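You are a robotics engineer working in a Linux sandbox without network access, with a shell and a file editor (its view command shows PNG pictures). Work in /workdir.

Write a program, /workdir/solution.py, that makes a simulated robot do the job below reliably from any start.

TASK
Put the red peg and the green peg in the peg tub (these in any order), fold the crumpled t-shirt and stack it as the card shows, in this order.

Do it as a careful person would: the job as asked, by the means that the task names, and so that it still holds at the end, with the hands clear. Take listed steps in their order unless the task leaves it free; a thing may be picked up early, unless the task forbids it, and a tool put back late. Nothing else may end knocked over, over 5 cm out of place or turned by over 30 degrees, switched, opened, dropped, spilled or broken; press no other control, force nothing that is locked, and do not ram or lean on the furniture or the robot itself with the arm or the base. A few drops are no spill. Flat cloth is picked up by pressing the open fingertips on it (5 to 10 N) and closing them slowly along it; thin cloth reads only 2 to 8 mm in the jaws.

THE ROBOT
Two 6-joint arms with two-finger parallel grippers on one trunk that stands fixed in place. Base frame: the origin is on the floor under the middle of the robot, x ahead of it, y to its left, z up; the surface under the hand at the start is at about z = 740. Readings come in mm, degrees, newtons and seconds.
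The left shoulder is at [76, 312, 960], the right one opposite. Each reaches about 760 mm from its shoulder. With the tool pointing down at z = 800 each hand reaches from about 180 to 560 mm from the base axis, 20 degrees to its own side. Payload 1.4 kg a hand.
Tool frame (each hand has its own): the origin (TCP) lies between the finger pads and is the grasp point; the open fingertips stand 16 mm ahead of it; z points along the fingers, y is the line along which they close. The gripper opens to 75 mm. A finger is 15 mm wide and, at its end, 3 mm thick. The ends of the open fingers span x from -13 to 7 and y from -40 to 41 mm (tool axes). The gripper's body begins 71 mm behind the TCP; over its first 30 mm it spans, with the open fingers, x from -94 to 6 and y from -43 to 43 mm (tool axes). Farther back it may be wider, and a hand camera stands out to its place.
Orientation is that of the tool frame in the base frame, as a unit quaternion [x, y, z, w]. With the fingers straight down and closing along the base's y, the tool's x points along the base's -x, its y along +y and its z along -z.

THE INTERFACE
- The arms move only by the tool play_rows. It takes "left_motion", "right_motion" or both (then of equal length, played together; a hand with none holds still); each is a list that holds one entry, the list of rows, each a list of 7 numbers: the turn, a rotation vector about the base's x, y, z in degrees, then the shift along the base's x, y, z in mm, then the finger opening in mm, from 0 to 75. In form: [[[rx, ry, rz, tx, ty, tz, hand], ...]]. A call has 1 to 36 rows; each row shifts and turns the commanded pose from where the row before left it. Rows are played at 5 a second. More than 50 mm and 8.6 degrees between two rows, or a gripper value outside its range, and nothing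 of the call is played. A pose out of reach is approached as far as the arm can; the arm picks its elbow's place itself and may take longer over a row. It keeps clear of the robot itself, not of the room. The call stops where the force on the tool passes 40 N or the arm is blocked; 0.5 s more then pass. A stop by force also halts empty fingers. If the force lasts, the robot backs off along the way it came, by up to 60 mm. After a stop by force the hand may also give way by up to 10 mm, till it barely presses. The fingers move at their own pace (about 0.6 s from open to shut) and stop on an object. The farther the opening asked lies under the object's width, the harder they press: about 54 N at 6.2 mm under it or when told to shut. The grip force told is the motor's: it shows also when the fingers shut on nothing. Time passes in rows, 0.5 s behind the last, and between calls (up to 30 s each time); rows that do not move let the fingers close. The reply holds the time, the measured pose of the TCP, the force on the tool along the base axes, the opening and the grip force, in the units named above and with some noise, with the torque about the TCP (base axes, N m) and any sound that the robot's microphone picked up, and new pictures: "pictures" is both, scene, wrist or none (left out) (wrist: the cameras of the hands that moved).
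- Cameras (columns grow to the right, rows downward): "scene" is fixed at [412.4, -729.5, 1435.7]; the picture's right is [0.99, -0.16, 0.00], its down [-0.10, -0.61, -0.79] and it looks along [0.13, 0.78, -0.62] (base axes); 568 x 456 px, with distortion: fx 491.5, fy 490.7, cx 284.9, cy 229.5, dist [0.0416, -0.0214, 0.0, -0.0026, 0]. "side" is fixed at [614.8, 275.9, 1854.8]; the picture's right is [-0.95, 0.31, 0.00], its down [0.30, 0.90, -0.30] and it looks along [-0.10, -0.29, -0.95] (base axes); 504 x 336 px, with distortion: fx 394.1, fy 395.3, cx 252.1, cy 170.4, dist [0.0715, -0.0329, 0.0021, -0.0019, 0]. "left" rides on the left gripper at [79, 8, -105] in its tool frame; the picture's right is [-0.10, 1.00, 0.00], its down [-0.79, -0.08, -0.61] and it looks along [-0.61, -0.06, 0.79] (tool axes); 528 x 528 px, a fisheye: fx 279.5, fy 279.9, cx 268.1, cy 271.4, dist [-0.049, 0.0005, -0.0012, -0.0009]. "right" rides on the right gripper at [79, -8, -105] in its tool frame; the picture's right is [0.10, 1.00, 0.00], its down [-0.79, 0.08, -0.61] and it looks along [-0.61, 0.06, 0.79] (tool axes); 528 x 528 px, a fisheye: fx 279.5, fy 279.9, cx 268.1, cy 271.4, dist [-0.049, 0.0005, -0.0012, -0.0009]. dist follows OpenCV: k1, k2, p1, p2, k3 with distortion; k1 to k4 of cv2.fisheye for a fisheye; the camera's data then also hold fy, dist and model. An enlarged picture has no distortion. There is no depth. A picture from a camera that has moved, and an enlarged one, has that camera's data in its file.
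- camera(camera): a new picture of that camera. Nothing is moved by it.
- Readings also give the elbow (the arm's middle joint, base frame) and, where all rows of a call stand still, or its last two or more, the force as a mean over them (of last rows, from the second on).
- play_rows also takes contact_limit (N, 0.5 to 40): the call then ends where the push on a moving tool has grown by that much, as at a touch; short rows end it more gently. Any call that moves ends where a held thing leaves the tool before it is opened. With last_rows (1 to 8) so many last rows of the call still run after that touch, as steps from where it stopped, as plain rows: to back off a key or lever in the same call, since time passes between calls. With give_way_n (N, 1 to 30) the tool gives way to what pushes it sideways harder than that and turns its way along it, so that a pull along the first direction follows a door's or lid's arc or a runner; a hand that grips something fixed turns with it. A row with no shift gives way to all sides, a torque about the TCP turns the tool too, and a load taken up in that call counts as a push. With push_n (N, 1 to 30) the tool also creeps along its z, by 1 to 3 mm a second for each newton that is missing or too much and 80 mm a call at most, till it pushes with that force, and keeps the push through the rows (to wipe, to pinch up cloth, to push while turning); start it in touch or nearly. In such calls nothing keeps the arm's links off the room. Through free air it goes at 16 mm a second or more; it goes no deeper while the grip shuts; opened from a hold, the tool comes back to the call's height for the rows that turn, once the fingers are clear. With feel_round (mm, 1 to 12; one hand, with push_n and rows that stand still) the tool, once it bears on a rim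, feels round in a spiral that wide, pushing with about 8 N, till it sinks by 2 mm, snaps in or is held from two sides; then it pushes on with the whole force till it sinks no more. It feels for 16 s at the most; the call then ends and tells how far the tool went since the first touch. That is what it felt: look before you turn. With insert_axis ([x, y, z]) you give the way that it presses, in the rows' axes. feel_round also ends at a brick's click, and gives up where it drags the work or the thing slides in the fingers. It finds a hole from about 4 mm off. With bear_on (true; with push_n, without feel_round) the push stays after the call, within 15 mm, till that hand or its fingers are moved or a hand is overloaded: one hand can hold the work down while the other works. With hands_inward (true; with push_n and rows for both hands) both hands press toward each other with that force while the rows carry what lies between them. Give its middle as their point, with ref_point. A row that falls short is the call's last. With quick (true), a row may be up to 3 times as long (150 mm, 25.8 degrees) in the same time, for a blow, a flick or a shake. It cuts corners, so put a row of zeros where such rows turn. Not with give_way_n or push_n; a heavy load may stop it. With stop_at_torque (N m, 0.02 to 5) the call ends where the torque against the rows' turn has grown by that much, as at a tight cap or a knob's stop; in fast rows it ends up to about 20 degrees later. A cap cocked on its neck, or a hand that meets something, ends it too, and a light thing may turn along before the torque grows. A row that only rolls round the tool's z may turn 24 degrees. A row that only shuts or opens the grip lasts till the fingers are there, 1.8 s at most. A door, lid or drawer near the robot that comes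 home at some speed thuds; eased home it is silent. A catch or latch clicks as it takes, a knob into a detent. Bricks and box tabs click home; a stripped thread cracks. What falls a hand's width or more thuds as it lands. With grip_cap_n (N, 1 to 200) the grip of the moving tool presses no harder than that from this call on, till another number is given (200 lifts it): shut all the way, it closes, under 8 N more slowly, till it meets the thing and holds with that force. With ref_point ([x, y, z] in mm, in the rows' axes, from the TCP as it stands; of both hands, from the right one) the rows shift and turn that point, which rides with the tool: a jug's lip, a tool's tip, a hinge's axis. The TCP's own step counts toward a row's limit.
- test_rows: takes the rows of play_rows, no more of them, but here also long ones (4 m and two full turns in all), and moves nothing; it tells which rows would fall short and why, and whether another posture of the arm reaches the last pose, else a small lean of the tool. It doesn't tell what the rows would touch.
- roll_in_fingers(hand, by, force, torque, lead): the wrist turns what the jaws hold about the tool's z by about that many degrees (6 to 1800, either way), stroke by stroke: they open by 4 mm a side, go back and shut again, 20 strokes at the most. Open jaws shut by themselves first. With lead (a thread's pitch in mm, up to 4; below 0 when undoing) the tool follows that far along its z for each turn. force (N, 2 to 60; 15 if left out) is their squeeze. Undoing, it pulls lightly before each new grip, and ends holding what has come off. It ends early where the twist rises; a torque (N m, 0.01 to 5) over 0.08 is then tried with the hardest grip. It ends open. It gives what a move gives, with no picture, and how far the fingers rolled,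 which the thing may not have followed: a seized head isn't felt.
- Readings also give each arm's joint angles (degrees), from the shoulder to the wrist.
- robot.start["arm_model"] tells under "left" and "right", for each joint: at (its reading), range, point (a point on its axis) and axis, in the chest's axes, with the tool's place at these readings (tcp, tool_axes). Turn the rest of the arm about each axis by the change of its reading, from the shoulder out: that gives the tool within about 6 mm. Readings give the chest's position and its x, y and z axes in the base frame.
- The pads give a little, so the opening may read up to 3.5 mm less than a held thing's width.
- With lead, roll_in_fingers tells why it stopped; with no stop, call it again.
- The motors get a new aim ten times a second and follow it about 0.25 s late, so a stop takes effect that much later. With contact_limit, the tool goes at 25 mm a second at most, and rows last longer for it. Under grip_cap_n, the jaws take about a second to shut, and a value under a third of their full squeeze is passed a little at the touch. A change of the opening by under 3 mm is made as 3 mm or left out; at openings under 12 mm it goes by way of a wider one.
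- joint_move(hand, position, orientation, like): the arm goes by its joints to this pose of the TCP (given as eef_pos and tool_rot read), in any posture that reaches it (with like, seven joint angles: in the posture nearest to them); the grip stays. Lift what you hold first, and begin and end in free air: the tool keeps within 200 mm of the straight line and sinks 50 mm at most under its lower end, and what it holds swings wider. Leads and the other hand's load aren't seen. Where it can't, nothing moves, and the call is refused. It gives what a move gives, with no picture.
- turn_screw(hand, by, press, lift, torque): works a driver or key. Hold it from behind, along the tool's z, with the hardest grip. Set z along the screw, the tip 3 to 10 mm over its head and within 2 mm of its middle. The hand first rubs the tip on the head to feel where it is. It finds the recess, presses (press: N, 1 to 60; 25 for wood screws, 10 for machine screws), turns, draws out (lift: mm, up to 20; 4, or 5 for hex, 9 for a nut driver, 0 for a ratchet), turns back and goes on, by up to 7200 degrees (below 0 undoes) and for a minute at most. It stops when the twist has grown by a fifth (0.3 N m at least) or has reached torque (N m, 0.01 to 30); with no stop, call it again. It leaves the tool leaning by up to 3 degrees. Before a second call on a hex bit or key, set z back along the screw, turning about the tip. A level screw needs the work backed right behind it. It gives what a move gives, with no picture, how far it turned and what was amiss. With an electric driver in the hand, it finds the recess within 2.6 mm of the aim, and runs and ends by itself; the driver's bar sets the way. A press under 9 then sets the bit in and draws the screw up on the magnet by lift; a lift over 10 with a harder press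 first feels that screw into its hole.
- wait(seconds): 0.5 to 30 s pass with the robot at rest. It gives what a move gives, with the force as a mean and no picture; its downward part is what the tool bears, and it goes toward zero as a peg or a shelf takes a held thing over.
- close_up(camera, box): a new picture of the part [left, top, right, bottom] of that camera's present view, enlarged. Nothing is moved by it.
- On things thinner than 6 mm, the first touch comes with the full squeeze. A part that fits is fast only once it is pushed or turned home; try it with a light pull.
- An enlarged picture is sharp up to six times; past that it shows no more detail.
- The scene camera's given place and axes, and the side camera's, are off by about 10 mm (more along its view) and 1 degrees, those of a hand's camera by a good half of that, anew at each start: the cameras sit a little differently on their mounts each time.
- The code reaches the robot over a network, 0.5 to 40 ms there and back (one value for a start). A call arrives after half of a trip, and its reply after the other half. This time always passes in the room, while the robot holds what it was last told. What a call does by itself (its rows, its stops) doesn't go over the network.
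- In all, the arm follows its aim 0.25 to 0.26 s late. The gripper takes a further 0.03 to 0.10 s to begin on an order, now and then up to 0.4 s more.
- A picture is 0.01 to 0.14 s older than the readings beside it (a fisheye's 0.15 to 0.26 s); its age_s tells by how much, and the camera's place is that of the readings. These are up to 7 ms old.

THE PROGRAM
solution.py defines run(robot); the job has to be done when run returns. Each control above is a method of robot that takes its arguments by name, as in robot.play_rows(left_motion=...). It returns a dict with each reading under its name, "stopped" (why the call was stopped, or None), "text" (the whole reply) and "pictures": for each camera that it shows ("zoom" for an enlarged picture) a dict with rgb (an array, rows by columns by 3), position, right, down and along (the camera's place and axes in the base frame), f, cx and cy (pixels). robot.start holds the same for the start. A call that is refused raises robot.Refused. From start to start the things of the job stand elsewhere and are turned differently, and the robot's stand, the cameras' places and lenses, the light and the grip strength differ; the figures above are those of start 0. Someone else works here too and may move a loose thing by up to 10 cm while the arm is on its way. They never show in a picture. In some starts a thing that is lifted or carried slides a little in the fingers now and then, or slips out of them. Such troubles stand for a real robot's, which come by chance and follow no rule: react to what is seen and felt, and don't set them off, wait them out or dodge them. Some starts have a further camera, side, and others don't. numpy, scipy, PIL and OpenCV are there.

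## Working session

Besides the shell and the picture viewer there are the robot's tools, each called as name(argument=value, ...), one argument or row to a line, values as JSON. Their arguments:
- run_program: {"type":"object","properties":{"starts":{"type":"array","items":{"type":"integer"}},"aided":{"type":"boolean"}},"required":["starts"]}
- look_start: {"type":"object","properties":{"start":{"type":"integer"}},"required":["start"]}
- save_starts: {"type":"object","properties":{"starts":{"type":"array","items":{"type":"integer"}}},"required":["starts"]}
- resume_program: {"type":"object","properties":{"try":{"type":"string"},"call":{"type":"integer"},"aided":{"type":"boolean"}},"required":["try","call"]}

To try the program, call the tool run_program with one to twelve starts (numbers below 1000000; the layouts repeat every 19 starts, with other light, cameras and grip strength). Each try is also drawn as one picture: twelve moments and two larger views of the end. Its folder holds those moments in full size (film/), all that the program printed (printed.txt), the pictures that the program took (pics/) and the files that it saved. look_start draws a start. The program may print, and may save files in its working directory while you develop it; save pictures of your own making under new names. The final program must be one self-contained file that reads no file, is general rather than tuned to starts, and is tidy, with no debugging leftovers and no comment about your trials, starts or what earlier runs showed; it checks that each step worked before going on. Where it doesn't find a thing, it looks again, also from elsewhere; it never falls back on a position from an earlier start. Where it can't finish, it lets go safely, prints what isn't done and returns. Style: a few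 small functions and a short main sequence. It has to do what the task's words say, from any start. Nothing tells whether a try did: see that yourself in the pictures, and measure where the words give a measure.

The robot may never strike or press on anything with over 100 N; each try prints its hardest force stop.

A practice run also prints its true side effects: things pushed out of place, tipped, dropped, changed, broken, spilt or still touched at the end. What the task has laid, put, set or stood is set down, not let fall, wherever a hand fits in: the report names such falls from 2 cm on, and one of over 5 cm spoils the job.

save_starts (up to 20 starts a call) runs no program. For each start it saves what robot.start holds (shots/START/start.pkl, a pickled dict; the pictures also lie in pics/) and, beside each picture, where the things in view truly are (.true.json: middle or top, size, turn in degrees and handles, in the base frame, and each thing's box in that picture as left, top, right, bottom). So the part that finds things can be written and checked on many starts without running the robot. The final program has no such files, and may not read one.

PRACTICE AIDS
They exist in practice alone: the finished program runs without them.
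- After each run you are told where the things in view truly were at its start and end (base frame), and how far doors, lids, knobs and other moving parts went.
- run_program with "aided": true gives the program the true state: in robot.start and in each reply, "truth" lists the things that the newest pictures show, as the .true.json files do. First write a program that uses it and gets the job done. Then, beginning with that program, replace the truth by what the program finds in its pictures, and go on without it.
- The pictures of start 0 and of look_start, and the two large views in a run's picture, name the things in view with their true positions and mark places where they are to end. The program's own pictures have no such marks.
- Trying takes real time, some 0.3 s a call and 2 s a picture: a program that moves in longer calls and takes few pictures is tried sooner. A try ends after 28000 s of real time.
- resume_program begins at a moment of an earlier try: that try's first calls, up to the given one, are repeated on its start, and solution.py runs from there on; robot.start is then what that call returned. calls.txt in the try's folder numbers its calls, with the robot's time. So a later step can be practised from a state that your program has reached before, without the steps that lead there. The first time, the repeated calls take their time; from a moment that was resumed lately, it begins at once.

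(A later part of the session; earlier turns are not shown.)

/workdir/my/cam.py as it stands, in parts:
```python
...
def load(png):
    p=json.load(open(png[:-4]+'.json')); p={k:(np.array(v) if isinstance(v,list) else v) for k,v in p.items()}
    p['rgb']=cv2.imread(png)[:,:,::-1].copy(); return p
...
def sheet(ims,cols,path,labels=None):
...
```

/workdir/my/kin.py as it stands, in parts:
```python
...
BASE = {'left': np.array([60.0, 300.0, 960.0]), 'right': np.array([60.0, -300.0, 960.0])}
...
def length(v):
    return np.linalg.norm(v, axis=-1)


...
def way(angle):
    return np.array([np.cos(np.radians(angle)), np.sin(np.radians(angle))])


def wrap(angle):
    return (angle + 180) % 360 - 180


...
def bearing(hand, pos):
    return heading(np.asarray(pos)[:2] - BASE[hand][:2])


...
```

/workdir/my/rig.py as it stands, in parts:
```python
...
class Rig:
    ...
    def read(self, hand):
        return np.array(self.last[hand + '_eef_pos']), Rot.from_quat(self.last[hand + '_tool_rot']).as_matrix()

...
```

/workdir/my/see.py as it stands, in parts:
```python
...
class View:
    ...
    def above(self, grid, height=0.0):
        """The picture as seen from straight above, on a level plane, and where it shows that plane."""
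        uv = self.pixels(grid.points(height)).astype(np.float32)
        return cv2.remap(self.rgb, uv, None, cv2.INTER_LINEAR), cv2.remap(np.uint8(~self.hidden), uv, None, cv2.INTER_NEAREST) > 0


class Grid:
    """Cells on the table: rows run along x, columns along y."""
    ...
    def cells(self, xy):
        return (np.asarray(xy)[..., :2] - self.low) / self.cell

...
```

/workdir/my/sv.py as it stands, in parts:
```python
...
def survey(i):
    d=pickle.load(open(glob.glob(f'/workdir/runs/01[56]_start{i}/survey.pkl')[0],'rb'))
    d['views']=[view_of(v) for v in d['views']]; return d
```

```bash
cd /workdir; for f in my/dev.py my/lib.py my/sv.py my/show.py my/pics.py; do echo "=== $f"; cat $f; done
```

```text
=== my/dev.py


# ---------------------------------------------------------------- dev helpers
import os, pickle, time
np.set_printoptions(suppress=True, linewidth=200, precision=1)
T0 = time.time()
START = int(os.getcwd().split('start')[-1].split('_')[0]) if 'start' in os.getcwd() else -1
CALLS = [0]


def log(*a):
    with open('log.txt', 'a') as f:
        print(*a, file=f)


def report(rig, rows, first):
    r = rig.last
    odd = [l for l in r['text'].split('\n') if not l.startswith(('time_s', 'left_', 'right_', 'chest', 'left joints allow', 'right joints allow'))]
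    log('  [%.1f|%.0f]' % (r['time_s'], time.time() - T0), *['%s %s e%s F%s w%.1f f%.0f' % (h[0], np.round(rig.tip(h)).astype(int), np.round(-rig.step(h, *rig.read(h))[[3, 4, 5, 0, 1, 2]] * -1).astype(int) if first + 36 >= len(rows[h]) else '-', np.round(r[h + '_force']).astype(int), rig.width(h), r[h + '_finger_force']) for h in rows], *odd)


def thing(r, name):
    return [t for t in r.get('truth', []) if t['name'] == name and 'centre' in t]


SEQ = [0]


def keep(tag, rig, **data):
    """Saves a state with the truth."""
    SEQ[0] += 1
    t = thing(rig.last, 'yellow t-shirt')
    if t:
        t = t[0]
        log('##', SEQ[0], tag, 't=%.1f' % rig.last['time_s'], 'open', t['lies_open'], 'top', t['top_z'], np.array(t['own_corners'] + [t['neck']]).astype(int).tolist())
    else:
        log('##', SEQ[0], tag, 't=%.1f' % rig.last['time_s'])
    state = {k: v for k, v in vars(rig).items() if k not in ('robot', 'last', 'table', 'hidden')}
    data = {k: (vars(v) if isinstance(v, View) else v) for k, v in data.items()}
    pickle.dump(dict(tag=tag, truth=t, time=rig.last['time_s'], state=state, **data), open('k%02d_%s.pkl' % (SEQ[0], tag), 'wb'))
    if not os.path.exists('rig.pkl'):
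        pickle.dump((rig.table, rig.hidden), open('rig.pkl', 'wb'))


def restore(robot, path):
    rig = Rig(robot)
    d = pickle.load(open(path, 'rb'))
    vars(rig).update(d['state'])
    rig.table, rig.hidden = pickle.load(open(os.path.dirname(path) + '/rig.pkl', 'rb'))
    return rig, d
=== my/lib.py

OVERVIEW = {'right': np.r_[SURVEY[-1][1], OPEN], 'left': np.array([250, 59, 1150, -134, -6, 33, OPEN], float)}
PARK = {'left': pose((280, 260), 220, -30, grip=OPEN)}
WORK = Grid((100, -800), (800, 300), 2.0)


def box_hidden(view, t):
    a = way(t['yaw']); b = way(t['yaw'] + 90)
    pts = [np.r_[np.array(t['centre'][:2]) + i * a * (t['size'][0] / 2 + 6) + j * b * (t['size'][1] / 2 + 6), z] for i in (-1, 1) for j in (-1, 1) for z in t['foot_top_z']]
    pts = np.array(pts); d = pts - view.place
    hits = view.place + d * ((TABLE + 3 - view.place[2]) / d[:, 2:])
    m = np.zeros(WORK.shape, np.uint8)
    cv2.fillConvexPoly(m, cv2.convexHull(np.int32(WORK.cells(hits)[:, ::-1])), 1)
    return m > 0


def cloth(rig, view):
    rgb, seen = view.above(WORK, 3)
    c = colours(rgb)
    m = (c['yellow'] | c['red'] | c['blue']) & seen
    for t in rig.boxes:
        m &= ~box_hidden(view, t)
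    m = ndimage.binary_opening(ndimage.binary_closing(m, iterations=2), iterations=1)
    lab, n = ndimage.label(m)
    return ndimage.binary_fill_holes(lab == 1 + np.argmax(ndimage.sum(c['yellow'], lab, range(1, n + 1))))


def stance(hand, xy, across, swing=0):
    """(cost, yaw, tilt) for a pinch that closes along the heading across, as near as the arm allows; None if out of reach."""
    best = None
    for yaw in bearing(hand, xy) + np.arange(-110, 111, 5):
        off = abs((yaw + 90 - across + 90) % 180 - 90)
        if best and 0.5 * off > best[0]:
            continue
        for tilt in sorted(range(-28, 37, 4), key=abs):
            if slack(hand, at(xy, -12), tool(yaw, tilt)) >= 4:
                cost = 0.5 * off + 0.5 * abs(tilt) + 0.1 * abs(yaw + swing / 2 - bearing(hand, xy))
                best = min(best or (999,), (cost, yaw, tilt))
                break
    return best


def pinch(rig, spots, opening=36, more=0):
    """spots: for each hand (xy, yaw, tilt)."""
    depth = {hand: more + np.interp(length(xy - BASE[hand][:2]), (220, 450), (6, 10)) for hand, (xy, _, _) in spots.items()}
    path = lambda *steps: {hand: [pose(xy, height - depth[hand], yaw, tilt, grip=grip) for height, grip in steps] for hand, (xy, yaw, tilt) in spots.items()}
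    log('pinch', spots)
    rig.go(path((150, opening)), 450, quick=True)
    rig.go(path((40, opening), (2, opening), (1, opening), (-4, 0), (-2, 0)), speed=[220, 70, 5.1, 5.1, 5.1])


def snap(rig, tag, hand='right'):
    rig.go({hand: OVERVIEW[hand], **({'left': PARK['left']} if hand == 'right' else {})}, 450, quick=True)
    view = rig.look(hand)
    rig.last['truth'] = rig.robot.camera(camera='scene')['truth']
    m = cloth(rig, view)
    keep(tag, rig, view=view, mask=m)
    return WORK.xy(np.argwhere(m))


def inset(pts, tip, by=12):
    tip = pts[length(pts - tip).argmin()]
    inward = unit(pts[length(pts - tip) < 45].mean(0) - tip)
    return tip + by * inward, heading(inward)


def clip(hand, xy, yaw):
    return np.clip(yaw, bearing(hand, xy) - 105, bearing(hand, xy) + 105)



def truth(rig):
    t = thing(rig.robot.camera(camera='scene'), 'yellow t-shirt')[0]
    return np.array(t['own_corners'] + [t['neck']])[:, :2]


def release(rig, hands, away=(0, 0), opening=50):
    ends = {hand: rig.aim[hand].copy() for hand in hands}
    for p in ends.values():
        p[6] = opening
    rig.go({hand: [p + (0, 0, 3, 0, 0, 0, 0), p + (*away, 110, 0, 0, 0, 0)] for hand, p in ends.items()}, speed=[5.1, 220])




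def take(rig, spots, opening=40, bite=32):
    """spots: for each hand (edge point, heading into the cloth)."""
    full = {}
    for hand, (edge, inward, *given) in spots.items():
        xy = edge + (bite - opening / 2) * way(inward)
        full[hand] = (xy, *(given or stance(hand, xy, inward)[1:]))
    pinch(rig, full, opening)


def carry(rig, steps, speed=220):
    """steps: (left xy, left height, right xy, right height); the tools turn with the line between the hands."""
    first = {hand: rig.aim[hand].copy() for hand in BASE}
    side = heading(first['left'][:2] - first['right'][:2])
    paths = {hand: [] for hand in BASE}
    for l, hl, r, hr in steps:
        turned = wrap(heading(np.subtract(l, r)) - side)
        for hand, xy, h in (('left', l, hl), ('right', r, hr)):
            paths[hand].append(pose(xy, h, clip(hand, xy, first[hand][3] + turned), min(first[hand][4], 0)))
    return rig.go(paths, speed)


def frame(rig):
    c = truth(rig)
    hem = c[:2].mean(0)
    v = unit(c[4] - hem)
    return hem, np.array([-v[1], v[0]]), v


def farthest(pts, d):
    return pts[(pts @ d).argmax()]



def flip(rig, edges, d, opening=28, bite=22, down=16, sweep=30, slide=0.45):
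    """edges: for each hand (edge point, its distance from the fold's line); d: the way of the fold."""
    take(rig, {hand: (a, heading(d)) for hand, (a, _) in edges.items()}, opening, bite)
    paths, leave = {}, {}
    for hand, (a, flap) in edges.items():
        start = rig.aim[hand].copy()
        free = flap - bite
        end = a + (flap + free - 15 - slide * opening) * d
        mix = lambda s, h, more=0, grip=0: pose(start[:2] + s * (end - start[:2]) + more * d, h, start[3], (1 - s) * start[4], grip=grip)
        paths[hand] = [mix(0.12, 0.3 * free + 10), mix(0.5, 0.65 * free + 12), mix(0.85, 0.4 * free + 14), mix(1, down + 4), mix(1, down)]
        leave[hand] = [mix(1, down + 1, 0, opening), mix(1, down + 6, sweep, opening), mix(1, 110, sweep + 10, opening)]
    rig.go(paths, 150)
    rig.go(leave, [5.1, 80, 220])




def press(rig, spots, depth=11):
    """Presses the open fingertips on the cloth at these waypoints and closes them along it."""
    lifted = lambda p, by, shut=0: p + (0, 0, by, 0, 0, 0, -shut * p[6])
    rig.go({hand: [lifted(p, 90), lifted(p, 36), lifted(p, 2)] for hand, p in spots.items()}, [220, 220, 60])
    low = {hand: max(rig.tip(hand)[2] - p[2], 0) - depth for hand, p in spots.items()}
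    rig.go({hand: [lifted(p, low[hand] + 2), lifted(p, low[hand] + 1), lifted(p, low[hand] - 3, 1), lifted(p, low[hand] - 1, 1)] for hand, p in spots.items()}, [70, 5.1, 4.1, 5.1])
=== my/sv.py
import sys,glob,pickle
exec(''.join(open(f'/workdir/my/{n}.py').read() for n in ('kin','see')))
sys.path.insert(0,'/workdir/my'); import cam
def view_of(d):
    v=View.__new__(View); vars(v).update(d); return v
def survey(i):
    d=pickle.load(open(glob.glob(f'/workdir/runs/01[56]_start{i}/survey.pkl')[0],'rb'))
    d['views']=[view_of(v) for v in d['views']]; return d
=== my/show.py
import sys,glob,pickle
exec(''.join(open(f'/workdir/my/{n}.py').read() for n in ('kin','see')))
sys.path.insert(0,'/workdir/my'); import cam
def view_of(d):
    v=View.__new__(View); vars(v).update(d); return v
def draw(f,G,key='view',mask=True):
    d=pickle.load(open(f,'rb')); v=view_of(d[key]); im=v.above(G,float(__import__('os').environ.get('H',3)))[0]
    im=np.ascontiguousarray(im[::-1,::-1]); px=lambda q:tuple(np.int32(np.array(G.shape)-1-G.cells(q))[::-1].tolist())
    if d.get('truth'):
        t=d['truth']
        for n,q in zip(('H1','H2','S1','S2','N'),t['own_corners']+[t['neck']]):
            cv2.circle(im,px(q),2,(255,0,255),-1); cv2.putText(im,n,px(q),0,.4,(0,0,255),1)
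    for line in d.get('lines',[]):
        cv2.polylines(im,[np.array([px(q) for q in line])],False,(0,255,255),1)
    for q in d.get('marks',[]): cv2.drawMarker(im,px(q),(255,255,255),0,8)
    return im
if __name__=='__main__':
    cell=float(sys.argv[1]); cols=int(sys.argv[2]); import os; G=Grid(*eval(os.environ.get("G","(140,-700),(700,160)")),cell)
    fs=[f for p in sys.argv[3:] for f in sorted(glob.glob(p))]
    fs=[f for f in fs if 'view' in pickle.load(open(f,'rb'))]
    cam.sheet([draw(f,G) for f in fs],cols,'/workdir/my/a.png',[f.split('start')[1].split('/')[0]+' '+f.split('/')[-1][1:-4] for f in fs])
=== my/pics.py
import sys,glob,cv2; sys.path.insert(0,'/workdir/my'); import cam
fs=[f for p in sys.argv[3:] for f in sorted(glob.glob(p))]
cam.sheet([cv2.resize(cv2.imread(f)[:,:,::-1],None,fx=float(sys.argv[1]),fy=float(sys.argv[1]),interpolation=cv2.INTER_AREA) for f in fs],int(sys.argv[2]),'/workdir/my/a.png',[f.split('start')[-1].replace('/pics/',' ')[:-4] for f in fs])
```

```bash
cd /workdir; for f in my/e4.py my/e5.py my/e13.py my/e11.py my/e14.py my/coll.py my/cam.py; do echo "=== $f"; cat $f; done; ls runs
```

```text
=== my/e4.py

OVERVIEW = {'right': np.r_[SURVEY[-1][1], OPEN], 'left': np.array([250, 59, 1150, -134, -6, 33, OPEN], float)}
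PARK = {'left': pose((280, 260), 220, -30, grip=OPEN)}
WORK = Grid((100, -800), (800, 300), 2.0)


def box_hidden(view, t):
    a = way(t['yaw']); b = way(t['yaw'] + 90)
    pts = [np.r_[np.array(t['centre'][:2]) + i * a * (t['size'][0] / 2 + 6) + j * b * (t['size'][1] / 2 + 6), z] for i in (-1, 1) for j in (-1, 1) for z in t['foot_top_z']]
    pts = np.array(pts); d = pts - view.place
    hits = view.place + d * ((TABLE + 3 - view.place[2]) / d[:, 2:])
    m = np.zeros(WORK.shape, np.uint8)
    cv2.fillConvexPoly(m, cv2.convexHull(np.int32(WORK.cells(hits)[:, ::-1])), 1)
    return m > 0


def cloth(rig, view):
    rgb, seen = view.above(WORK, 3)
    c = colours(rgb)
    m = (c['yellow'] | c['red'] | c['blue']) & seen
    for t in rig.boxes:
        m &= ~box_hidden(view, t)
    m = ndimage.binary_opening(ndimage.binary_closing(m, iterations=2), iterations=1)
    lab, n = ndimage.label(m)
    return ndimage.binary_fill_holes(lab == 1 + np.argmax(ndimage.sum(c['yellow'], lab, range(1, n + 1))))


def stance(hand, xy, across, swing=0):
    """(cost, yaw, tilt) for a pinch that closes along the heading across, as near as the arm allows; None if out of reach."""
    best = None
    for yaw in bearing(hand, xy) + np.arange(-110, 111, 5):
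        off = abs((yaw + 90 - across + 90) % 180 - 90)
        if best and off > best[0] or (xy - 130 * way(yaw))[0] < 170:
            continue
        for tilt in range(0, 37, 4):
            if slack(hand, at(xy, -12), tool(yaw, tilt)) >= 4:
                cost = 0.5 * off + tilt + 0.1 * abs(yaw + swing / 2 - bearing(hand, xy))
                best = min(best or (999,), (cost, yaw, tilt))
                break
    return best


def pinch(rig, spots, opening=36, depth=10):
    """spots: for each hand (xy, yaw, tilt)."""
    path = lambda *steps: {hand: [pose(xy, height, yaw, tilt, grip=grip) for height, grip in steps] for hand, (xy, yaw, tilt) in spots.items()}
    log('pinch', spots)
    rig.go(path((150, opening)), 450, quick=True)
    rig.go(path((30, opening), (-depth, opening), (-depth - 0.4, opening), (-depth - 1.4, 0), (-depth - 1.8, 0)), speed=[240, 70, 1.01, 1.01, 1.01])


def snap(rig, tag, hand='right'):
    rig.go({hand: OVERVIEW[hand], **({'left': PARK['left']} if hand == 'right' else {})}, 450, quick=True)
    view = rig.look(hand)
    rig.last['truth'] = rig.robot.camera(camera='scene')['truth']
    m = cloth(rig, view)
    keep(tag, rig, view=view, mask=m)
    return WORK.xy(np.argwhere(m))


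def inset(pts, tip, by=12):
    tip = pts[length(pts - tip).argmin()]
    inward = unit(pts[length(pts - tip) < 45].mean(0) - tip)
    return tip + by * inward, heading(inward)


def clip(hand, xy, yaw):
    return np.clip(yaw, bearing(hand, xy) - 105, bearing(hand, xy) + 105)


def line(rig, xy, across, hold):
    _, yaw, tilt = stance('right', xy, across)
    pinch(rig, {'right': (xy, yaw, tilt)})
    x = 330
    rig.go({'right': [pose(xy, 120, yaw, tilt), pose((x, -130), 560, 20), pose((x, -110), 510, 20), pose((x, -400), 200, -30), pose((x, -620), 20, -50)]})
    if not hold:
        rig.go({'right': [pose((x, -621), 20, -50, grip=50), pose((x, -640), 120, -50, grip=OPEN)]}, speed=[2, 240])


def spread(rig, spots, lay, width, stretch, grab=('left', 'right')):
    """lay: (start of the middle, end of the middle, heading from the right hand to the left)."""
    side = heading(spots['left'][0] - spots['right'][0])
    stances = {hand: (xy, *stance(hand, xy, across)[1:]) for hand, (xy, across) in spots.items() if hand in grab}
    pinch(rig, {hand: stances[hand] for hand in grab})
    first = {hand: rig.aim[hand].copy() for hand in BASE}

    def both(mid, height, width, grip=0):
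        out = {}
        for hand, sign in zip(BASE, (1, -1)):
            xy = mid + sign * width / 2 * way(lay[2])
            out[hand] = pose(xy, height, clip(hand, xy, first[hand][3] + wrap(lay[2] - side)), grip=grip)
        return out

    def path(*steps):
        return {hand: [both(*step)[hand] for step in steps] for hand in BASE}

    a, b = np.array(lay[0], float), np.array(lay[1], float)
    top = np.array([np.clip(a[0], 300, 480), a[1]])
    up = path((top, 480, width - 20))
    rig.go({hand: [pose(first[hand][:2], 90, *first[hand][3:5]), *up[hand]] for hand in BASE})
    if stretch:
        rig.go(path((top, 480, width + stretch)), speed=25, contact_limit=4)
        width = length(rig.tip('left') - rig.tip('right'))
        log('stretched', width)
        width -= 8
    rig.last['truth'] = (r := rig.robot.camera(camera='scene'))['truth']
    keep('hang', rig, scene=r['pictures']['scene'])
    run = length(b - a)
    ok = rig.go(path((a, run + 60, width), (b - 40 * unit(b - a), 50, width), (b, 16, width)))
    ends = {hand: rig.aim[hand].copy() for hand in BASE}
    rig.go({hand: [p + (0, 0, 1, 0, 0, 0, 50), p + (*(10 * unit(b - a)), 130, 0, 0, 0, 50)] for hand, p in ends.items()}, speed=[2, 240])
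    return {hand: p[:2] for hand, p in ends.items()}


def assign(pts, p, q):
    """The hands for two tips; None if they can't reach them."""
    p, q = sorted((p, q), key=lambda t: -t[1] + 0.2 * t[0])
    spots = {'left': inset(pts, p), 'right': inset(pts, q)}
    if all(stance(hand, *spots[hand]) for hand in BASE):
        return spots


def run(robot):
    rig = Rig(robot)
    rig.survey()
    rig.boxes = []
    for cam in ('left', 'right', 'scene'):
        r = robot.camera(camera=cam)
        rig.boxes += thing(r, 'folded yellow t-shirt') + thing(r, 'peg tub')
    edge = min(t['centre'][1] for t in rig.boxes if 'folded' in t['name']) - 100
    pts = snap(rig, 'start')
    mid = pts.mean(0)
    ok = pts[length(pts - BASE['right'][:2]) < 540]
    tip = ok[length(ok - mid).argmax()]
    singles = 1 + (START in (0, 2, 3, 5, 13, 15))
    for cycle in range(singles):
        line(rig, *inset(pts, tip), hold=cycle == singles - 1)
        pts = snap(rig, 'line', 'left' if cycle == singles - 1 else 'right')
        tip = pts[length(pts - (330, -620)).argmax()]
    spots = {'left': inset(pts, tip), 'right': (rig.aim['right'][:2].copy(), 0)}
    grab = ('left',)
    kind = 'any'
    for cycle in range(5 - singles):
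        width = length(spots['left'][0] - spots['right'][0])
        y = min(edge - 40, 0) - width / 2 - (20 if kind != 'hem' else 0)
        lay = ((230, y), (560, y), 90)
        if kind == 'hem':
            lay = ((600, y), (200, y), 90)
        ends = spread(rig, spots, lay, width, 0 if kind == 'hem' else 110, grab)
        grab = ('left', 'right')
        pts = snap(rig, kind)
        if kind == 'hem':
            return
        t = thing(rig.last, 'yellow t-shirt')[0]
        c = np.array(t['own_corners'])[:, :2]
        hull = cv2.convexHull(np.float32(pts))
        bare = [cv2.pointPolygonTest(hull, tuple(map(float, p)), True) < 22 and np.sort(length(c - p))[1] > 45 for p in c]
        log('bare', bare)
        spots = None
        for kind, i in (('hem', 0), ('sleeves', 2)):
            if bare[i] and bare[i + 1] and (spots := assign(pts, c[i], c[i + 1])):
                break
        if not spots:
            kind = 'any'
            tip = pts[pts[:, 0].argmin()]
            spots = assign(pts, tip, max(ends.values(), key=lambda e: length(e - tip))) or assign(pts, tip, ends['left'])
        if not spots:
            log('no pair')
            return
=== my/e5.py

def run(robot):
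    rig, d = restore(robot, '/workdir/runs/010_start16/k01_drag.pkl')
    pts = WORK.xy(np.argwhere(d['mask']))
    s, h = farthest(pts, way(55)), farthest(pts, way(135))
    log(s, h)
    take(rig, {'left': (s, -125), 'right': (h, -45)})
    l, r = rig.aim['left'][:2].copy(), rig.aim['right'][:2].copy()
    w = length(l - r) - 12
    both = lambda x, z, dx=0, dz=0: ((x + dx, -135), z + dz, (x, -135 - np.sqrt(w * w - dx * dx - dz * dz)), z)
    carry(rig, [(l, 80, r, 80), both(450, 410, 0, 35), both(600, 400, 0, 35), both(620, 335, -20, 30), both(420, 170, -30, 20), both(268, 24, -35), both(262, 14, -35)])
    release(rig, BASE, (0, 0), 40)
    snap(rig, 'y')
=== my/e13.py


def run(robot):
    rig, d = restore(robot, '/workdir/runs/011_start16/k01_y.pkl')
    pts = WORK.xy(np.argwhere(d['mask']))
    hem, u, v = frame(rig)
    s, h = farthest(pts, unit(u + 0.45 * v)) - 10 * v, farthest(pts, unit(u - v)) + 12 * v
    take(rig, {'left': (s, heading(-u)), 'right': (h, heading(-u))}, 28, 22)
    l, r = rig.aim['left'].copy(), rig.aim['right'].copy()
    gap = (s - h) @ v - 6
    yl, yr = -165, -165 - gap
    steps = [((l[0] + 30, l[1], 90), (r[0] + 20, r[1], 70)), ((400, yl, 450), (400, yr, 380)), ((510, yl, 440), (510, yr, 370)), ((520, yl, 400), (520, yr, 330)),
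             ((380, yl, 275), (380, yr, 195)), ((240, yl + 4, 200), (240, yr, 108)),
             ((240, yl, 130), (240, yr, 55)), ((280, yl, 85), (252, yr, 40)), ((325, yl, 45), (268, yr, 26)), ((342, yl, 18), (272, yr, 16))]
    rig.go({hand: [pose(step[i], step[i][2], p[3]) for step in steps] for i, (hand, p) in enumerate((('left', l), ('right', r)))}, [200] * 5 + [160] + [110] * 4)
    l, r = rig.aim['left'].copy(), rig.aim['right'].copy()
    rig.go({'left': [l + (0, 0, 1, 0, 0, 0, 28), l + (0, 0, 30, 0, 0, 0, 28), l + (0, 0, 100, 0, 0, 0, 28)],
            'right': [r + (0, 0, 1, 0, 0, 0, 28), r + (20, 0, 10, 0, 0, 0, 28), r + (25, 0, 100, 0, 0, 0, 28)]}, [5.1, 80, 220])
    pts = snap(rig, 'near')
    c = truth(rig)
    low = pts[pts[:, 1] < pts[:, 1].min() + 40]
    hem = np.array([low[:, 0].max() - 158, low[:, 1].min()])
    v = unit(c[4] - hem); u = np.array([-v[1], v[0]])
    s = farthest(pts, unit(-u + 0.2 * v))
    log(hem, v, s)
    flip(rig, {'right': (s, -(s - hem) @ u - 100)}, unit(u + 0.1 * v), sweep=0)
    pts = snap(rig, 'sleeve')
=== my/e11.py


def side_view(rig, tag):
    r = rig.robot.camera(camera='scene')
    rig.robot.camera(camera='side') if 'side' in rig.robot.start['pictures'] else 0
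    rig.last['truth'] = r['truth']
    keep(tag, rig)


def run(robot):
    rig, d = restore(robot, '/workdir/runs/022_start16/k02_sleeve.pkl')
    l, r = np.array([431., -82]), np.array([290., -66])
    rig.go({'left': pose(l + (0, 170), 150, -30, 16, -12, 40), 'right': pose(r + (0, -110), 150, 45, 32, 0, 40)}, 450, quick=True)
    press(rig, {'left': pose(l, 0, -30, 16, -12, 40), 'right': pose(r, 0, 45, 32, 0, 40)})
    G = 138

    def path(*steps):
        out = {hand: [] for hand in BASE}
        for c, h, t, ly, lt, ry, rt, *ll in steps:
            out['left'].append(pose(c + G / 2 * way(t), h, ly, lt, *ll))
            out['right'].append(pose(c - G / 2 * way(t), h, ry, rt))
        return out

    y = 130
    if not rig.go(path(((360, -80), 70, 0, -30, 18, 48, 34, -12), ((360, -90), 280, 35, 0, 15, 75, 36, -22)), 200):
        return
    side_view(rig, 'half')
    rig.go(path(((370, -80), 440, 70, 40, 0, 105, 25, -15), ((425, y - 60), 460, 90, 60, -15, 120, 22), ((425, y), 440, 90, 60, -15, 120, 22)), 200)
    rig.last = robot.wait(seconds=0.6)
    side_view(rig, 'hang')
    at90 = lambda x, h: ((x, y), h, 90, 60, -15, 120, 25)
    rig.go(path(at90(425, 400), at90(225, 205)), 150)
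    side_view(rig, 'mid')
    rig.go(path(at90(235, 175), at90(340, 115), at90(410, 55), at90(425, 30)), 130)
    side_view(rig, 'down')
    ends = {hand: rig.aim[hand].copy() for hand in BASE}
    rig.go({hand: [p + (0, 0, 1, 0, 0, 0, 30), p + (20, 0, 8, 0, 0, 0, 30), p + (25, 0, 100, 0, 0, 0, 30)] for hand, p in ends.items()}, [5.1, 80, 220])
    rig.go({'left': pose((300, 420), 220, 0, grip=OPEN), 'right': pose((400, 60), 230, 50, grip=OPEN)}, 450, quick=True)
    view = rig.look('right')
    rig.last['truth'] = robot.camera(camera='scene')['truth']
    keep('laid', rig, view=view)
=== my/e14.py


def run(robot):
    rig, d = restore(robot, '/workdir/runs/025_start16/k05_laid.pkl')
    l, r = np.array([287., 188]), np.array([291., 5])
    rig.go({'left': pose(l + (0, 120), 150, 60, -15, 0, 36), 'right': pose(r + (0, -80), 150, 120, 20, 0, 36)}, 450, quick=True)
    press(rig, {'left': pose(l, 0, 60, -12, 0, 36), 'right': pose(r, 0, 120, 15, 0, 36)})
    G = length(rig.tip('left') - rig.tip('right')) - 2

    def path(*steps):
        return {'left': [pose((x, y + G / 2), h, 60, -12) for x, y, h in steps], 'right': [pose((x, y - G / 2), h, 120, 15) for x, y, h in steps]}

    y = 381
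    rig.go(path((310, 97, 80), (380, 97, 230), (400, 130, 300), (430, y, 300)), 180)
    rig.last = robot.wait(seconds=0.6)
    rig.last['truth'] = robot.camera(camera='scene')['truth']
    keep('hang', rig)
    rig.go(path((430, y, 265), (260, y, 100), (228, y, 62)), 130)
    ends = {hand: rig.aim[hand].copy() for hand in BASE}
    rig.go({hand: [p + (0, 0, 1, 0, 0, 0, 34), p + (-10, 0, 10, 0, 0, 0, 34), p + (-10, 0, 100, 0, 0, 0, 34)] for hand, p in ends.items()}, [5.1, 80, 220])
    rig.go({'left': pose((380, 380), 200, 0, grip=OPEN), 'right': pose((300, -100), 230, 50, grip=OPEN)}, 450, quick=True)
    view = rig.look('left')
    rig.last['truth'] = robot.camera(camera='scene')['truth']
    keep('laid', rig, view=view)
=== my/coll.py
exec(open('/workdir/my/c2.py').read().split("A,B,K=[],[],[]")[0].replace("for f in sorted(glob","for f in [] and sorted(glob"))
_d=np.load('/workdir/my/caps.npz'); X=_d['x'].reshape(-1,7).copy(); F=_d['F']
X[0]=(0,18,0,-25,25,-80,8); X[1]=(0,-18,0,-25,-25,-80,8)
X=np.r_[X,[[-80,-28,-102,-80,28,-102,15],[-9,-28,-102,-9,28,-102,15],[79,0,-130,79,0,-135,18]]]; F=np.r_[F,0,0,0]
def segd(p1,q1,p2,q2):
    d1,d2,r=q1-p1,q2-p2,p1-p2
    a,e,f,c,b=(d1*d1).sum(-1)+1e-6,(d2*d2).sum(-1)+1e-6,(d2*r).sum(-1),(d1*r).sum(-1),(d1*d2).sum(-1)
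    s=np.clip((b*f-c*e)/(a*e-b*b+1e-6),0,1); t=np.clip((b*s+f)/e,0,1); s=np.clip((b*t-c)/a,0,1)
    return length(r+d1*s[...,None]-d2*t[...,None])
def caps_of(hand,p):
    M=frames(hand,p)[F]
    return [np.einsum('cij,cj->ci',M,np.c_[q,np.ones(len(q))]) for q in (X[:,:3],X[:,3:6])]
def cgap(a,b): return (segd(a[0][:,None],a[1][:,None],b[0][None],b[1][None])-X[:,6][:,None]-X[:,6][None]).min()
def gap(L,R): return cgap(caps_of('left',L),caps_of('right',R))
def P(xy,h,yaw,tilt=0,lean=0): return np.array([xy[0],xy[1],TABLE+h,yaw,tilt,lean,0.])
def sl(hand,p): return slack(hand,p[:3],tool(*p[3:6]))
=== my/cam.py
import numpy as np, cv2, json
def load(png):
    p=json.load(open(png[:-4]+'.json')); p={k:(np.array(v) if isinstance(v,list) else v) for k,v in p.items()}
    p['rgb']=cv2.imread(png)[:,:,::-1].copy(); return p
def project(p,X):
    d=np.asarray(X,float)-p['position']
    x,y,z=d@p['right'],d@p['down'],d@p['along']
    k=p.get('dist')
    if p.get('model')=='fisheye':
        r=np.hypot(x,y)+1e-9; t=np.arctan2(r,z); t2=t*t
        s=t*(1+t2*(k[0]+t2*(k[1]+t2*(k[2]+t2*k[3]))))/r
        u,v=x*s,y*s; bad=t>1.05
    else:
        bad=z<10; z=np.maximum(z,10); u,v=x/z,y/z
        if k is not None:
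            r2=u*u+v*v; bad=bad|(r2>1.2); s=1+r2*(k[0]+r2*(k[1]+r2*k[4]))
            u,v=u*s+2*k[2]*u*v+k[3]*(r2+2*u*u), v*s+k[2]*(r2+2*v*v)+2*k[3]*u*v
    u=u*p['f']+p['cx']; v=v*p.get('fy',p['f'])+p['cy']
    return np.stack([np.where(bad,-99,u),np.where(bad,-99,v)],-1)
def top(p,z=740,x0=-50,x1=1000,y0=-800,y1=700,s=3):
    xs=np.arange(x1,x0,-s); ys=np.arange(y1,y0,-s)
    X,Y=np.meshgrid(xs,ys,indexing='ij')
    uv=project(p,np.stack([X,Y,np.full(X.shape,z)],-1)).astype(np.float32)
    return cv2.remap(p['rgb'],uv[...,0],uv[...,1],cv2.INTER_LINEAR)
def sheet(ims,cols,path,labels=None):
    h=max(i.shape[0] for i in ims); w=max(i.shape[1] for i in ims)
    rows=(len(ims)+cols-1)//cols
    c=np.zeros((rows*h,cols*w,3),np.uint8)
    for n,i in enumerate(ims):
        i=np.ascontiguousarray(i)
        if i.ndim==2: i=np.dstack([i]*3)
        if labels: cv2.putText(i,str(labels[n]),(4,18),0,0.6,(255,255,255),2)
        c[n//cols*h:n//cols*h+i.shape[0],n%cols*w:n%cols*w+i.shape[1]]=i
    cv2.imwrite(path,c[:,:,::-1])
def rays(p,uv):
    uv=np.asarray(uv,float); sh=uv.shape[:-1]; uv=uv.reshape(-1,2)
    a=(uv[:,0]-p['cx'])/p['f']; b=(uv[:,1]-p['cy'])/p.get('fy',p['f']); k=p.get('dist')
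    if p.get('model')=='fisheye':
        r=np.hypot(a,b)+1e-12; t=r.copy()
        for _ in range(10):
            t2=t*t; t=r/(1+t2*(k[0]+t2*(k[1]+t2*(k[2]+t2*k[3]))))
        d=np.stack([np.sin(t)*a/r,np.sin(t)*b/r,np.cos(t)],1)
    else:
        if k is not None:
            ab=cv2.undistortPoints(np.stack([a,b],1)[:,None],np.eye(3),np.array(k,float))[:,0]; a,b=ab.T
        d=np.stack([a,b,np.ones_like(a)],1); d/=np.linalg.norm(d,axis=1)[:,None]
    return (d@np.array([p['right'],p['down'],p['along']])).reshape(*sh,3)
def hit(p,uv,z):
    d=rays(p,uv); return p['position']+d*((z-p['position'][2])/d[...,2])[...,None]
002_start7
003_start7
004_start0
004_start13
004_start18
004_start3
005_start0
005_start1
005_start13
005_start14
005_start16
005_start18
005_start3
005_start8
006_start13
006_start14
006_start3
007_start0
007_start1
007_start13
007_start14
007_start15
007_start16
007_start18
007_start2
007_start3
007_start4
007_start5
007_start8
008_start16
009_start16
010_start16
011_start16
012_start16
013_start16
014_start16
015_start0
015_start1
015_start2
015_start3
015_start4
015_start5
015_start6
015_start7
015_start8
015_start9
016_start10
016_start11
016_start12
016_start13
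016_start14
016_start15
016_start16
016_start17
016_start18
017_start16
018_start16
019_start0
019_start1
019_start3
019_start4
020_start16
021_start0
021_start1
021_start3
021_start4
022_start16
023_start16
024_start16
025_start16
026_start16
```

View /workdir/start0/pics/000_scene.png

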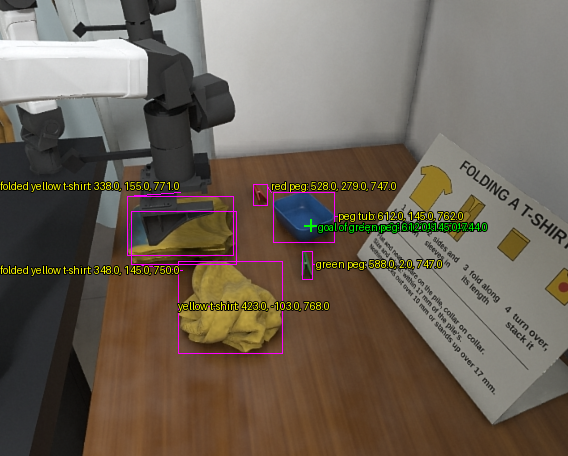

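```bash
cd /workdir; cat > my/d1.py <<'E'
exec(open('/workdir/my/sv.py').read())
G=Grid((100,-500),(800,520),2.5)
ims=[]
for i in map(int,sys.argv[1:]):
    d=survey(i)
    if i==int(sys.argv[1]): print(d.keys()); [print(t) for t in (d['things'].values() if isinstance(d['things'],dict) else d['things'])]
    for v in d['views']:
        im,seen=v.above(G,10); im=im*seen[...,None]
        ims.append(im[::-1,::-1])
cam.sheet(ims,4,'/workdir/my/a.png',list(range(len(ims))))
E
python3 my/d1.py 0 | cut -c1-600
```

```text
dict_keys(['views', 'things', 'errors', 'table', 'hidden'])
{'name': 'red peg', 'centre': [528.0, 279.0, 747.0], 'size': [72.0, 21.0, 15.0], 'yaw': -81.0, 'tilt': 0, 'foot_top_z': [740.0, 755.0]}
{'name': 'green peg', 'centre': [588.0, 2.0, 747.0], 'size': [72.0, 21.0, 15.0], 'yaw': -97.0, 'tilt': 0, 'foot_top_z': [740.0, 755.0]}
{'name': 'yellow t-shirt', 'centre': [423.0, -103.0, 768.0], 'corners': [[378.0, 10.0, 777.0], [330.0, -125.0, 749.0], [464.0, -195.0, 769.0], [511.0, -120.0, 763.0]], 'top_z': 821.0, 'own_corners': [[411.0, -158.0, 741.0], [335.0, -71.0, 742.0], [332.0, -78.0, 742.0], [473.0, -118.0, 741.0]], 'lies_open': 0.19, 'neck': [469.0, -44.0, 745.0]}
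{'name': 'folded yellow t-shirt', 'centre': [338.0, 155.0, 771.0], 'size': [189.0, 229.0, 21.0], 'yaw': -91.0, 'tilt': 0, 'foot_top_z': [761.0, 782.0]}
{'name': 'folded yellow t-shirt', 'centre': [348.0, 145.0, 750.0], 'size': [189.0, 229.0, 21.0], 'yaw': -93.0, 'tilt': 0, 'foot_top_z': [738.0, 762.0]}
{'name': 'peg tub', 'centre': [612.0, 145.0, 762.0], 'size': [130.0, 100.0, 45.0], 'yaw': -69.0, 'tilt': 0, 'foot_top_z': [740.0, 785.0]}
```

View /workdir/my/a.png

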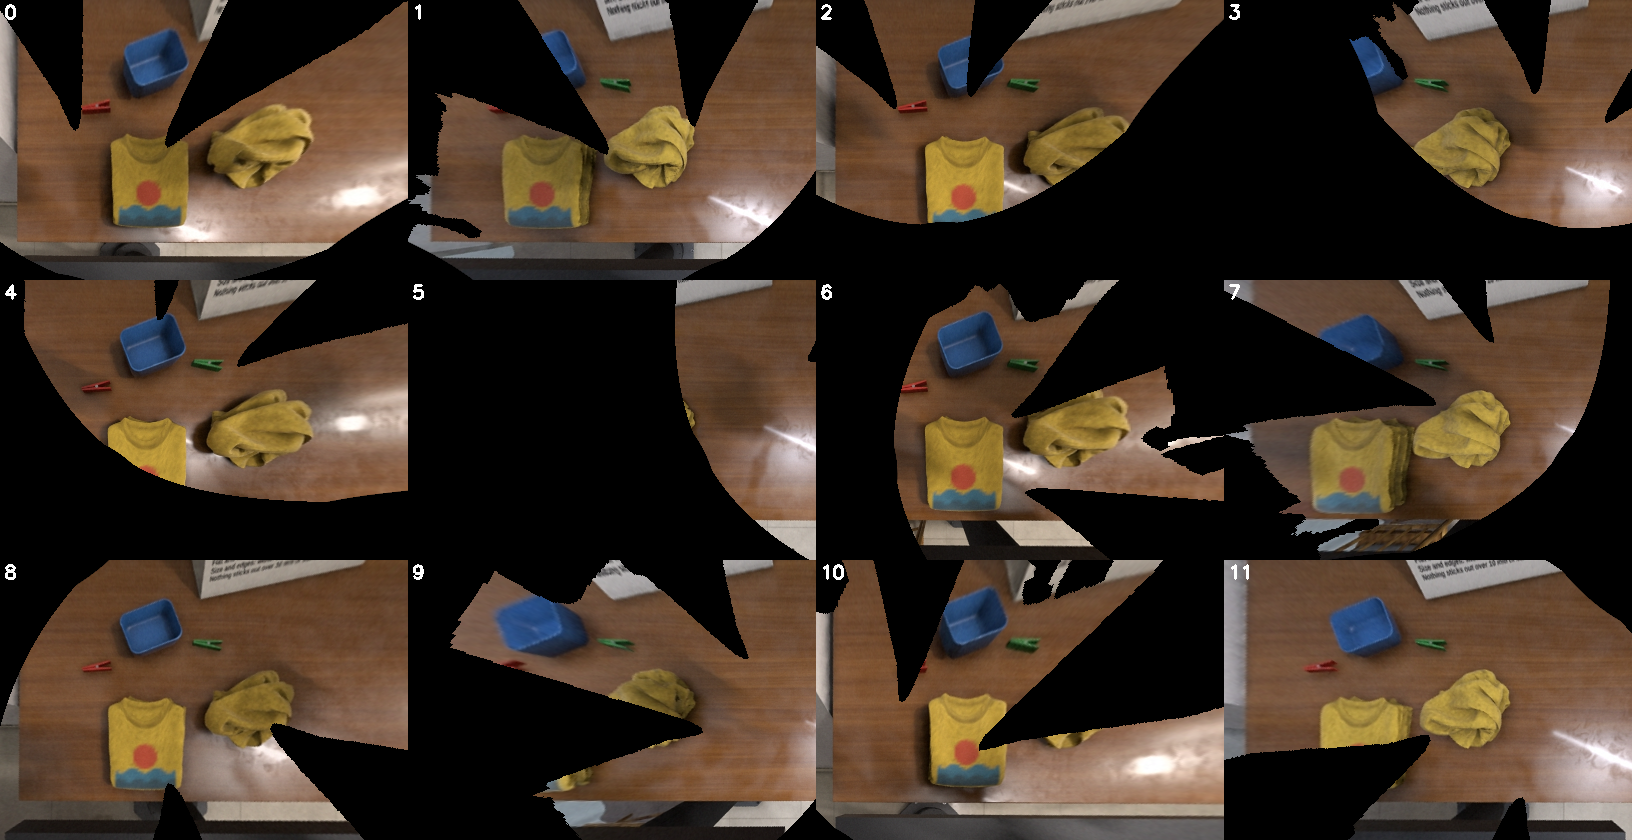

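```bash
cd /workdir; cat > my/d2.py <<'E'
exec(open('/workdir/my/sv.py').read())
def T(d,n): return [t for t in d['things'] if t['name']==n]
ims=[]
for i in range(19):
    d=survey(i)
    tub=T(d,'peg tub')[0]; s='%2d tub %s yaw %4d r L%d R%d |'%(i,np.int32(tub['centre'][:2]),tub['yaw'],*[length(np.array(tub['centre'][:2])-BASE[h][:2]) for h in BASE])
    for n in ('red peg','green peg'):
        p=T(d,n)[0]; c=np.array(p['centre'][:2])
        s+=' %s %s'%(n[0],np.int32(c))+''.join(' %s%d/%2d'%(h[0].upper(),length(c-BASE[h][:2]),abs(wrap(2*(p['yaw']-bearing(h,c)))/2)) for h in BASE)+' |'
    print(s)
    P=sorted(T(d,'folded yellow t-shirt'),key=lambda t:-t['centre'][2])
    c=np.array(P[0]['centre'][:2]); G=Grid(c-160,c+160,1.25)
    v=min(d['views'][::2],key=lambda v:length(v.place[:2]-c)/(v.place[2]-782)+3*(1-v.above(G,42)[1][30:-30,30:-30].mean()))
    im=v.above(G,42)[0].copy()
    for t,col in zip(P,((0,255,255),(255,0,255))):
        a,b=way(t['yaw']),way(t['yaw']+90)
        q=[np.array(t['centre'][:2])+k*a*t['size'][0]/2+l*b*t['size'][1]/2 for k,l in ((1,1),(1,-1),(-1,-1),(-1,1))]
        cv2.polylines(im,[np.int32(G.cells(q)[:,::-1])],True,col,1)
    ims.append(im[::-1,::-1])
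cam.sheet(ims,7,'/workdir/my/a.png',list(range(19)))
E
python3 my/d2.py
```

```text
Traceback (most recent call last):
  File "/workdir/my/d2.py", line 6, in <module>
    tub=T(d,'peg tub')[0]; s='%2d tub %s yaw %4d r L%d R%d |'%(i,np.int32(tub['centre'][:2]),tub['yaw'],*[length(np.array(tub['centre'][:2])-BASE[h][:2]) for h in BASE])
        ~^^^^^^^^^^^^^
  File "/workdir/my/d2.py", line 2, in T
    def T(d,n): return [t for t in d['things'] if t['name']==n]
                                                  ~^^^^^^^^
TypeError: string indices must be integers, not 'str'
```

View /workdir/my/a.png

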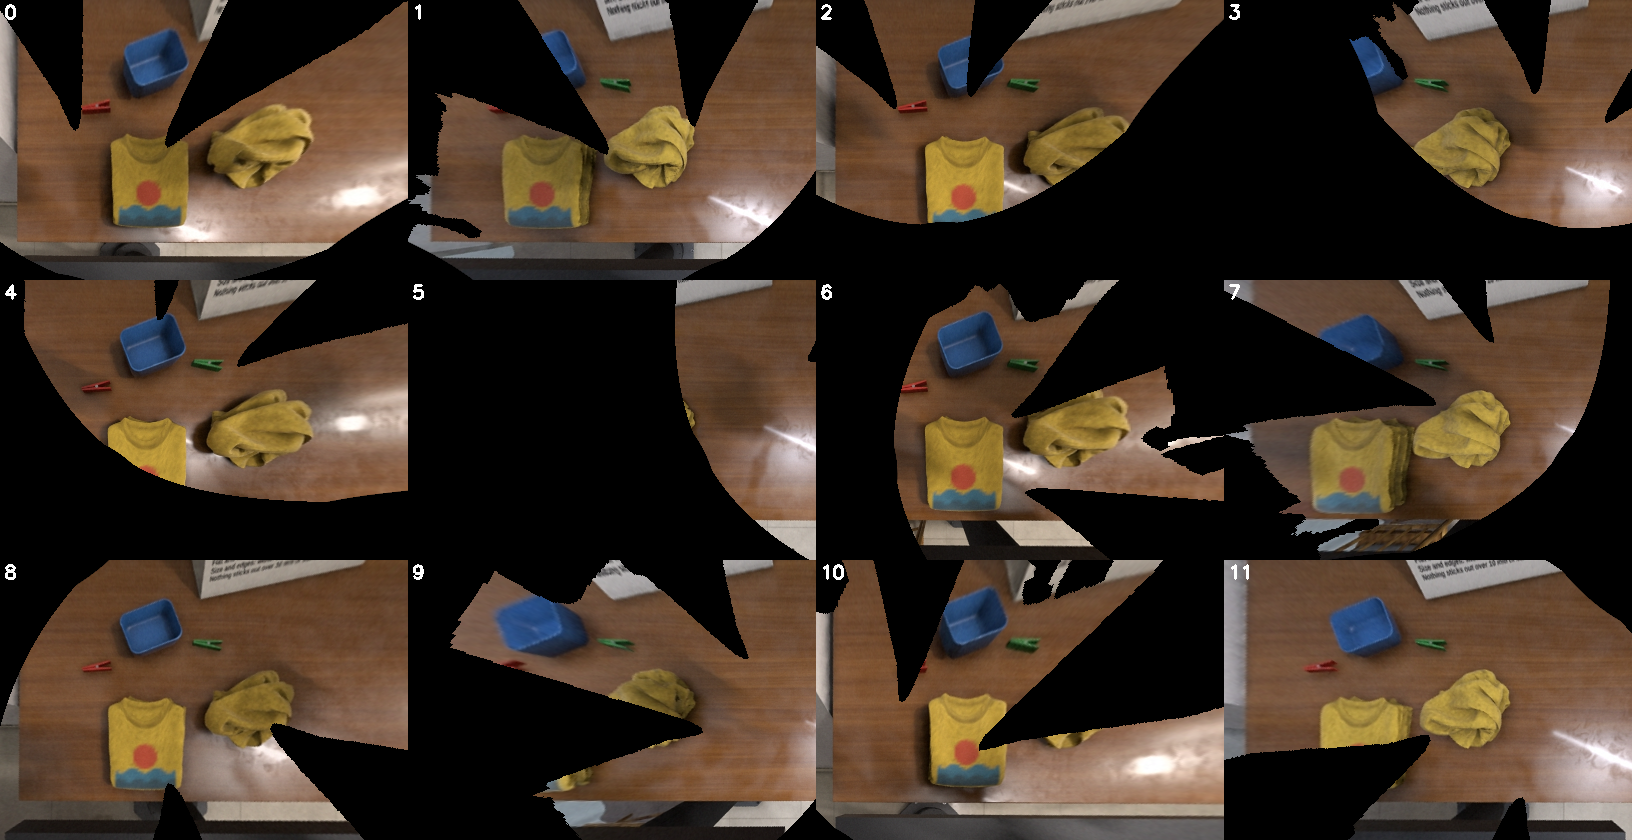

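```bash
cd /workdir; cat >> my/sv.py <<'E'
def T(d,n): return [t for t in (d['things'].values() if isinstance(d['things'],dict) else d['things']) if t['name']==n]
E
sed -i '/^def T/d' my/d2.py; python3 my/d2.py
```

```text
 0 tub [612 145] yaw  -69 r L573 R709 | r [528 279] L468/78 R744/47 | g [588   2] L606/67 R608/53 |
 1 tub [602 241] yaw  -93 r L545 R765 | r [544 384] L491/28 R837/73 | g [524  64] L520/67 R589/ 2 |
 2 tub [523  34] yaw -121 r L533 R570 | r [480 167] L440/72 R628/41 | g [539 221] L485/86 R707/36 |Traceback (most recent call last):
  File "/workdir/my/d2.py", line 5, in <module>
    tub=T(d,'peg tub')[0]; s='%2d tub %s yaw %4d r L%d R%d |'%(i,np.int32(tub['centre'][:2]),tub['yaw'],*[length(np.array(tub['centre'][:2])-BASE[h][:2]) for h in BASE])
        ~~~~~~~~~~~~~~^^^
IndexError: list index out of range
```

```bash
cd /workdir; cat >> my/sv.py <<'E'
import json
_survey=survey
def survey(i):
    d=_survey(i); seen={}
    for t in (d['things'].values() if isinstance(d['things'],dict) else d['things']): seen[t['name'],round(t['centre'][2]/15) if 'folded' in t['name'] else 0]=t
    for f in glob.glob(f'/workdir/shots/{i}/pics/*.true.json'):
        j=json.load(open(f)); j=j if isinstance(j,list) else j.get('things',j)
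        for t in j:
            if 'centre' in t: seen.setdefault((t['name'],round(t['centre'][2]/15) if 'folded' in t['name'] else 0),t)
    d['things']=list(seen.values()); return d
E
python3 my/d2.py
```

```text
 0 tub [612 145] yaw  -69 r L573 R709 | r [528 279] L468/78 R744/47 | g [588   2] L606/67 R608/53 |
 1 tub [602 241] yaw  -93 r L545 R765 | r [544 384] L491/28 R837/73 | g [524  64] L520/67 R589/ 2 |
 2 tub [523  34] yaw -121 r L533 R570 | r [480 167] L440/72 R628/41 | g [539 221] L485/86 R707/36 |Traceback (most recent call last):
  File "/workdir/my/d2.py", line 5, in <module>
    tub=T(d,'peg tub')[0]; s='%2d tub %s yaw %4d r L%d R%d |'%(i,np.int32(tub['centre'][:2]),tub['yaw'],*[length(np.array(tub['centre'][:2])-BASE[h][:2]) for h in BASE])
        ~~~~~~~~~~~~~~^^^
IndexError: list index out of range
```

```bash
cd /workdir; python3 - <<'E'
exec(open('/workdir/my/sv.py').read())
for i in range(19):
    d=survey(i); print(i,[t['name'] for t in d['things']])
E
ls runs/015_start3; cat runs/015_start3/printed.txt | head -20
```

```text
0 ['red peg', 'green peg', 'yellow t-shirt', 'folded yellow t-shirt', 'folded yellow t-shirt', 'peg tub']
1 ['red peg', 'green peg', 'yellow t-shirt', 'folded yellow t-shirt', 'folded yellow t-shirt', 'peg tub']
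2 ['red peg', 'green peg', 'yellow t-shirt', 'folded yellow t-shirt', 'folded yellow t-shirt', 'peg tub']
3 ['red peg', 'green peg', 'yellow t-shirt', 'folded yellow t-shirt', 'folded yellow t-shirt']
4 ['red peg', 'green peg', 'yellow t-shirt', 'folded yellow t-shirt', 'folded yellow t-shirt']
5 ['red peg', 'green peg', 'yellow t-shirt', 'folded yellow t-shirt', 'folded yellow t-shirt']
6 ['red peg', 'green peg', 'yellow t-shirt', 'folded yellow t-shirt', 'folded yellow t-shirt', 'peg tub']
7 ['red peg', 'green peg', 'yellow t-shirt', 'peg tub', 'folded yellow t-shirt', 'folded yellow t-shirt']
8 ['red peg', 'green peg', 'yellow t-shirt', 'folded yellow t-shirt', 'folded yellow t-shirt']
9 ['red peg', 'green peg', 'yellow t-shirt', 'folded yellow t-shirt', 'folded yellow t-shirt', 'peg tub', 'folding card']
10 ['red peg', 'green peg', 'yellow t-shirt', 'folded yellow t-shirt', 'folded yellow t-shirt', 'peg tub']
11 ['red peg', 'green peg', 'yellow t-shirt', 'folded yellow t-shirt', 'folded yellow t-shirt']
12 ['red peg', 'green peg', 'yellow t-shirt', 'folded yellow t-shirt', 'folded yellow t-shirt']
13 ['red peg', 'green peg', 'yellow t-shirt', 'folded yellow t-shirt', 'folded yellow t-shirt', 'peg tub']
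14 ['red peg', 'green peg', 'yellow t-shirt', 'folded yellow t-shirt', 'folded yellow t-shirt']
15 ['red peg', 'green peg', 'yellow t-shirt', 'folded yellow t-shirt', 'folded yellow t-shirt', 'peg tub']
16 ['red peg', 'green peg', 'yellow t-shirt', 'folded yellow t-shirt', 'folded yellow t-shirt', 'peg tub']
17 ['red peg', 'green peg', 'yellow t-shirt', 'folded yellow t-shirt', 'peg tub', 'folded yellow t-shirt']
18 ['red peg', 'green peg', 'yellow t-shirt', 'folded yellow t-shirt', 'folded yellow t-shirt']
calls.txt
film
film.png
log.txt
pics
printed.txt
solution.py
survey.pkl
```

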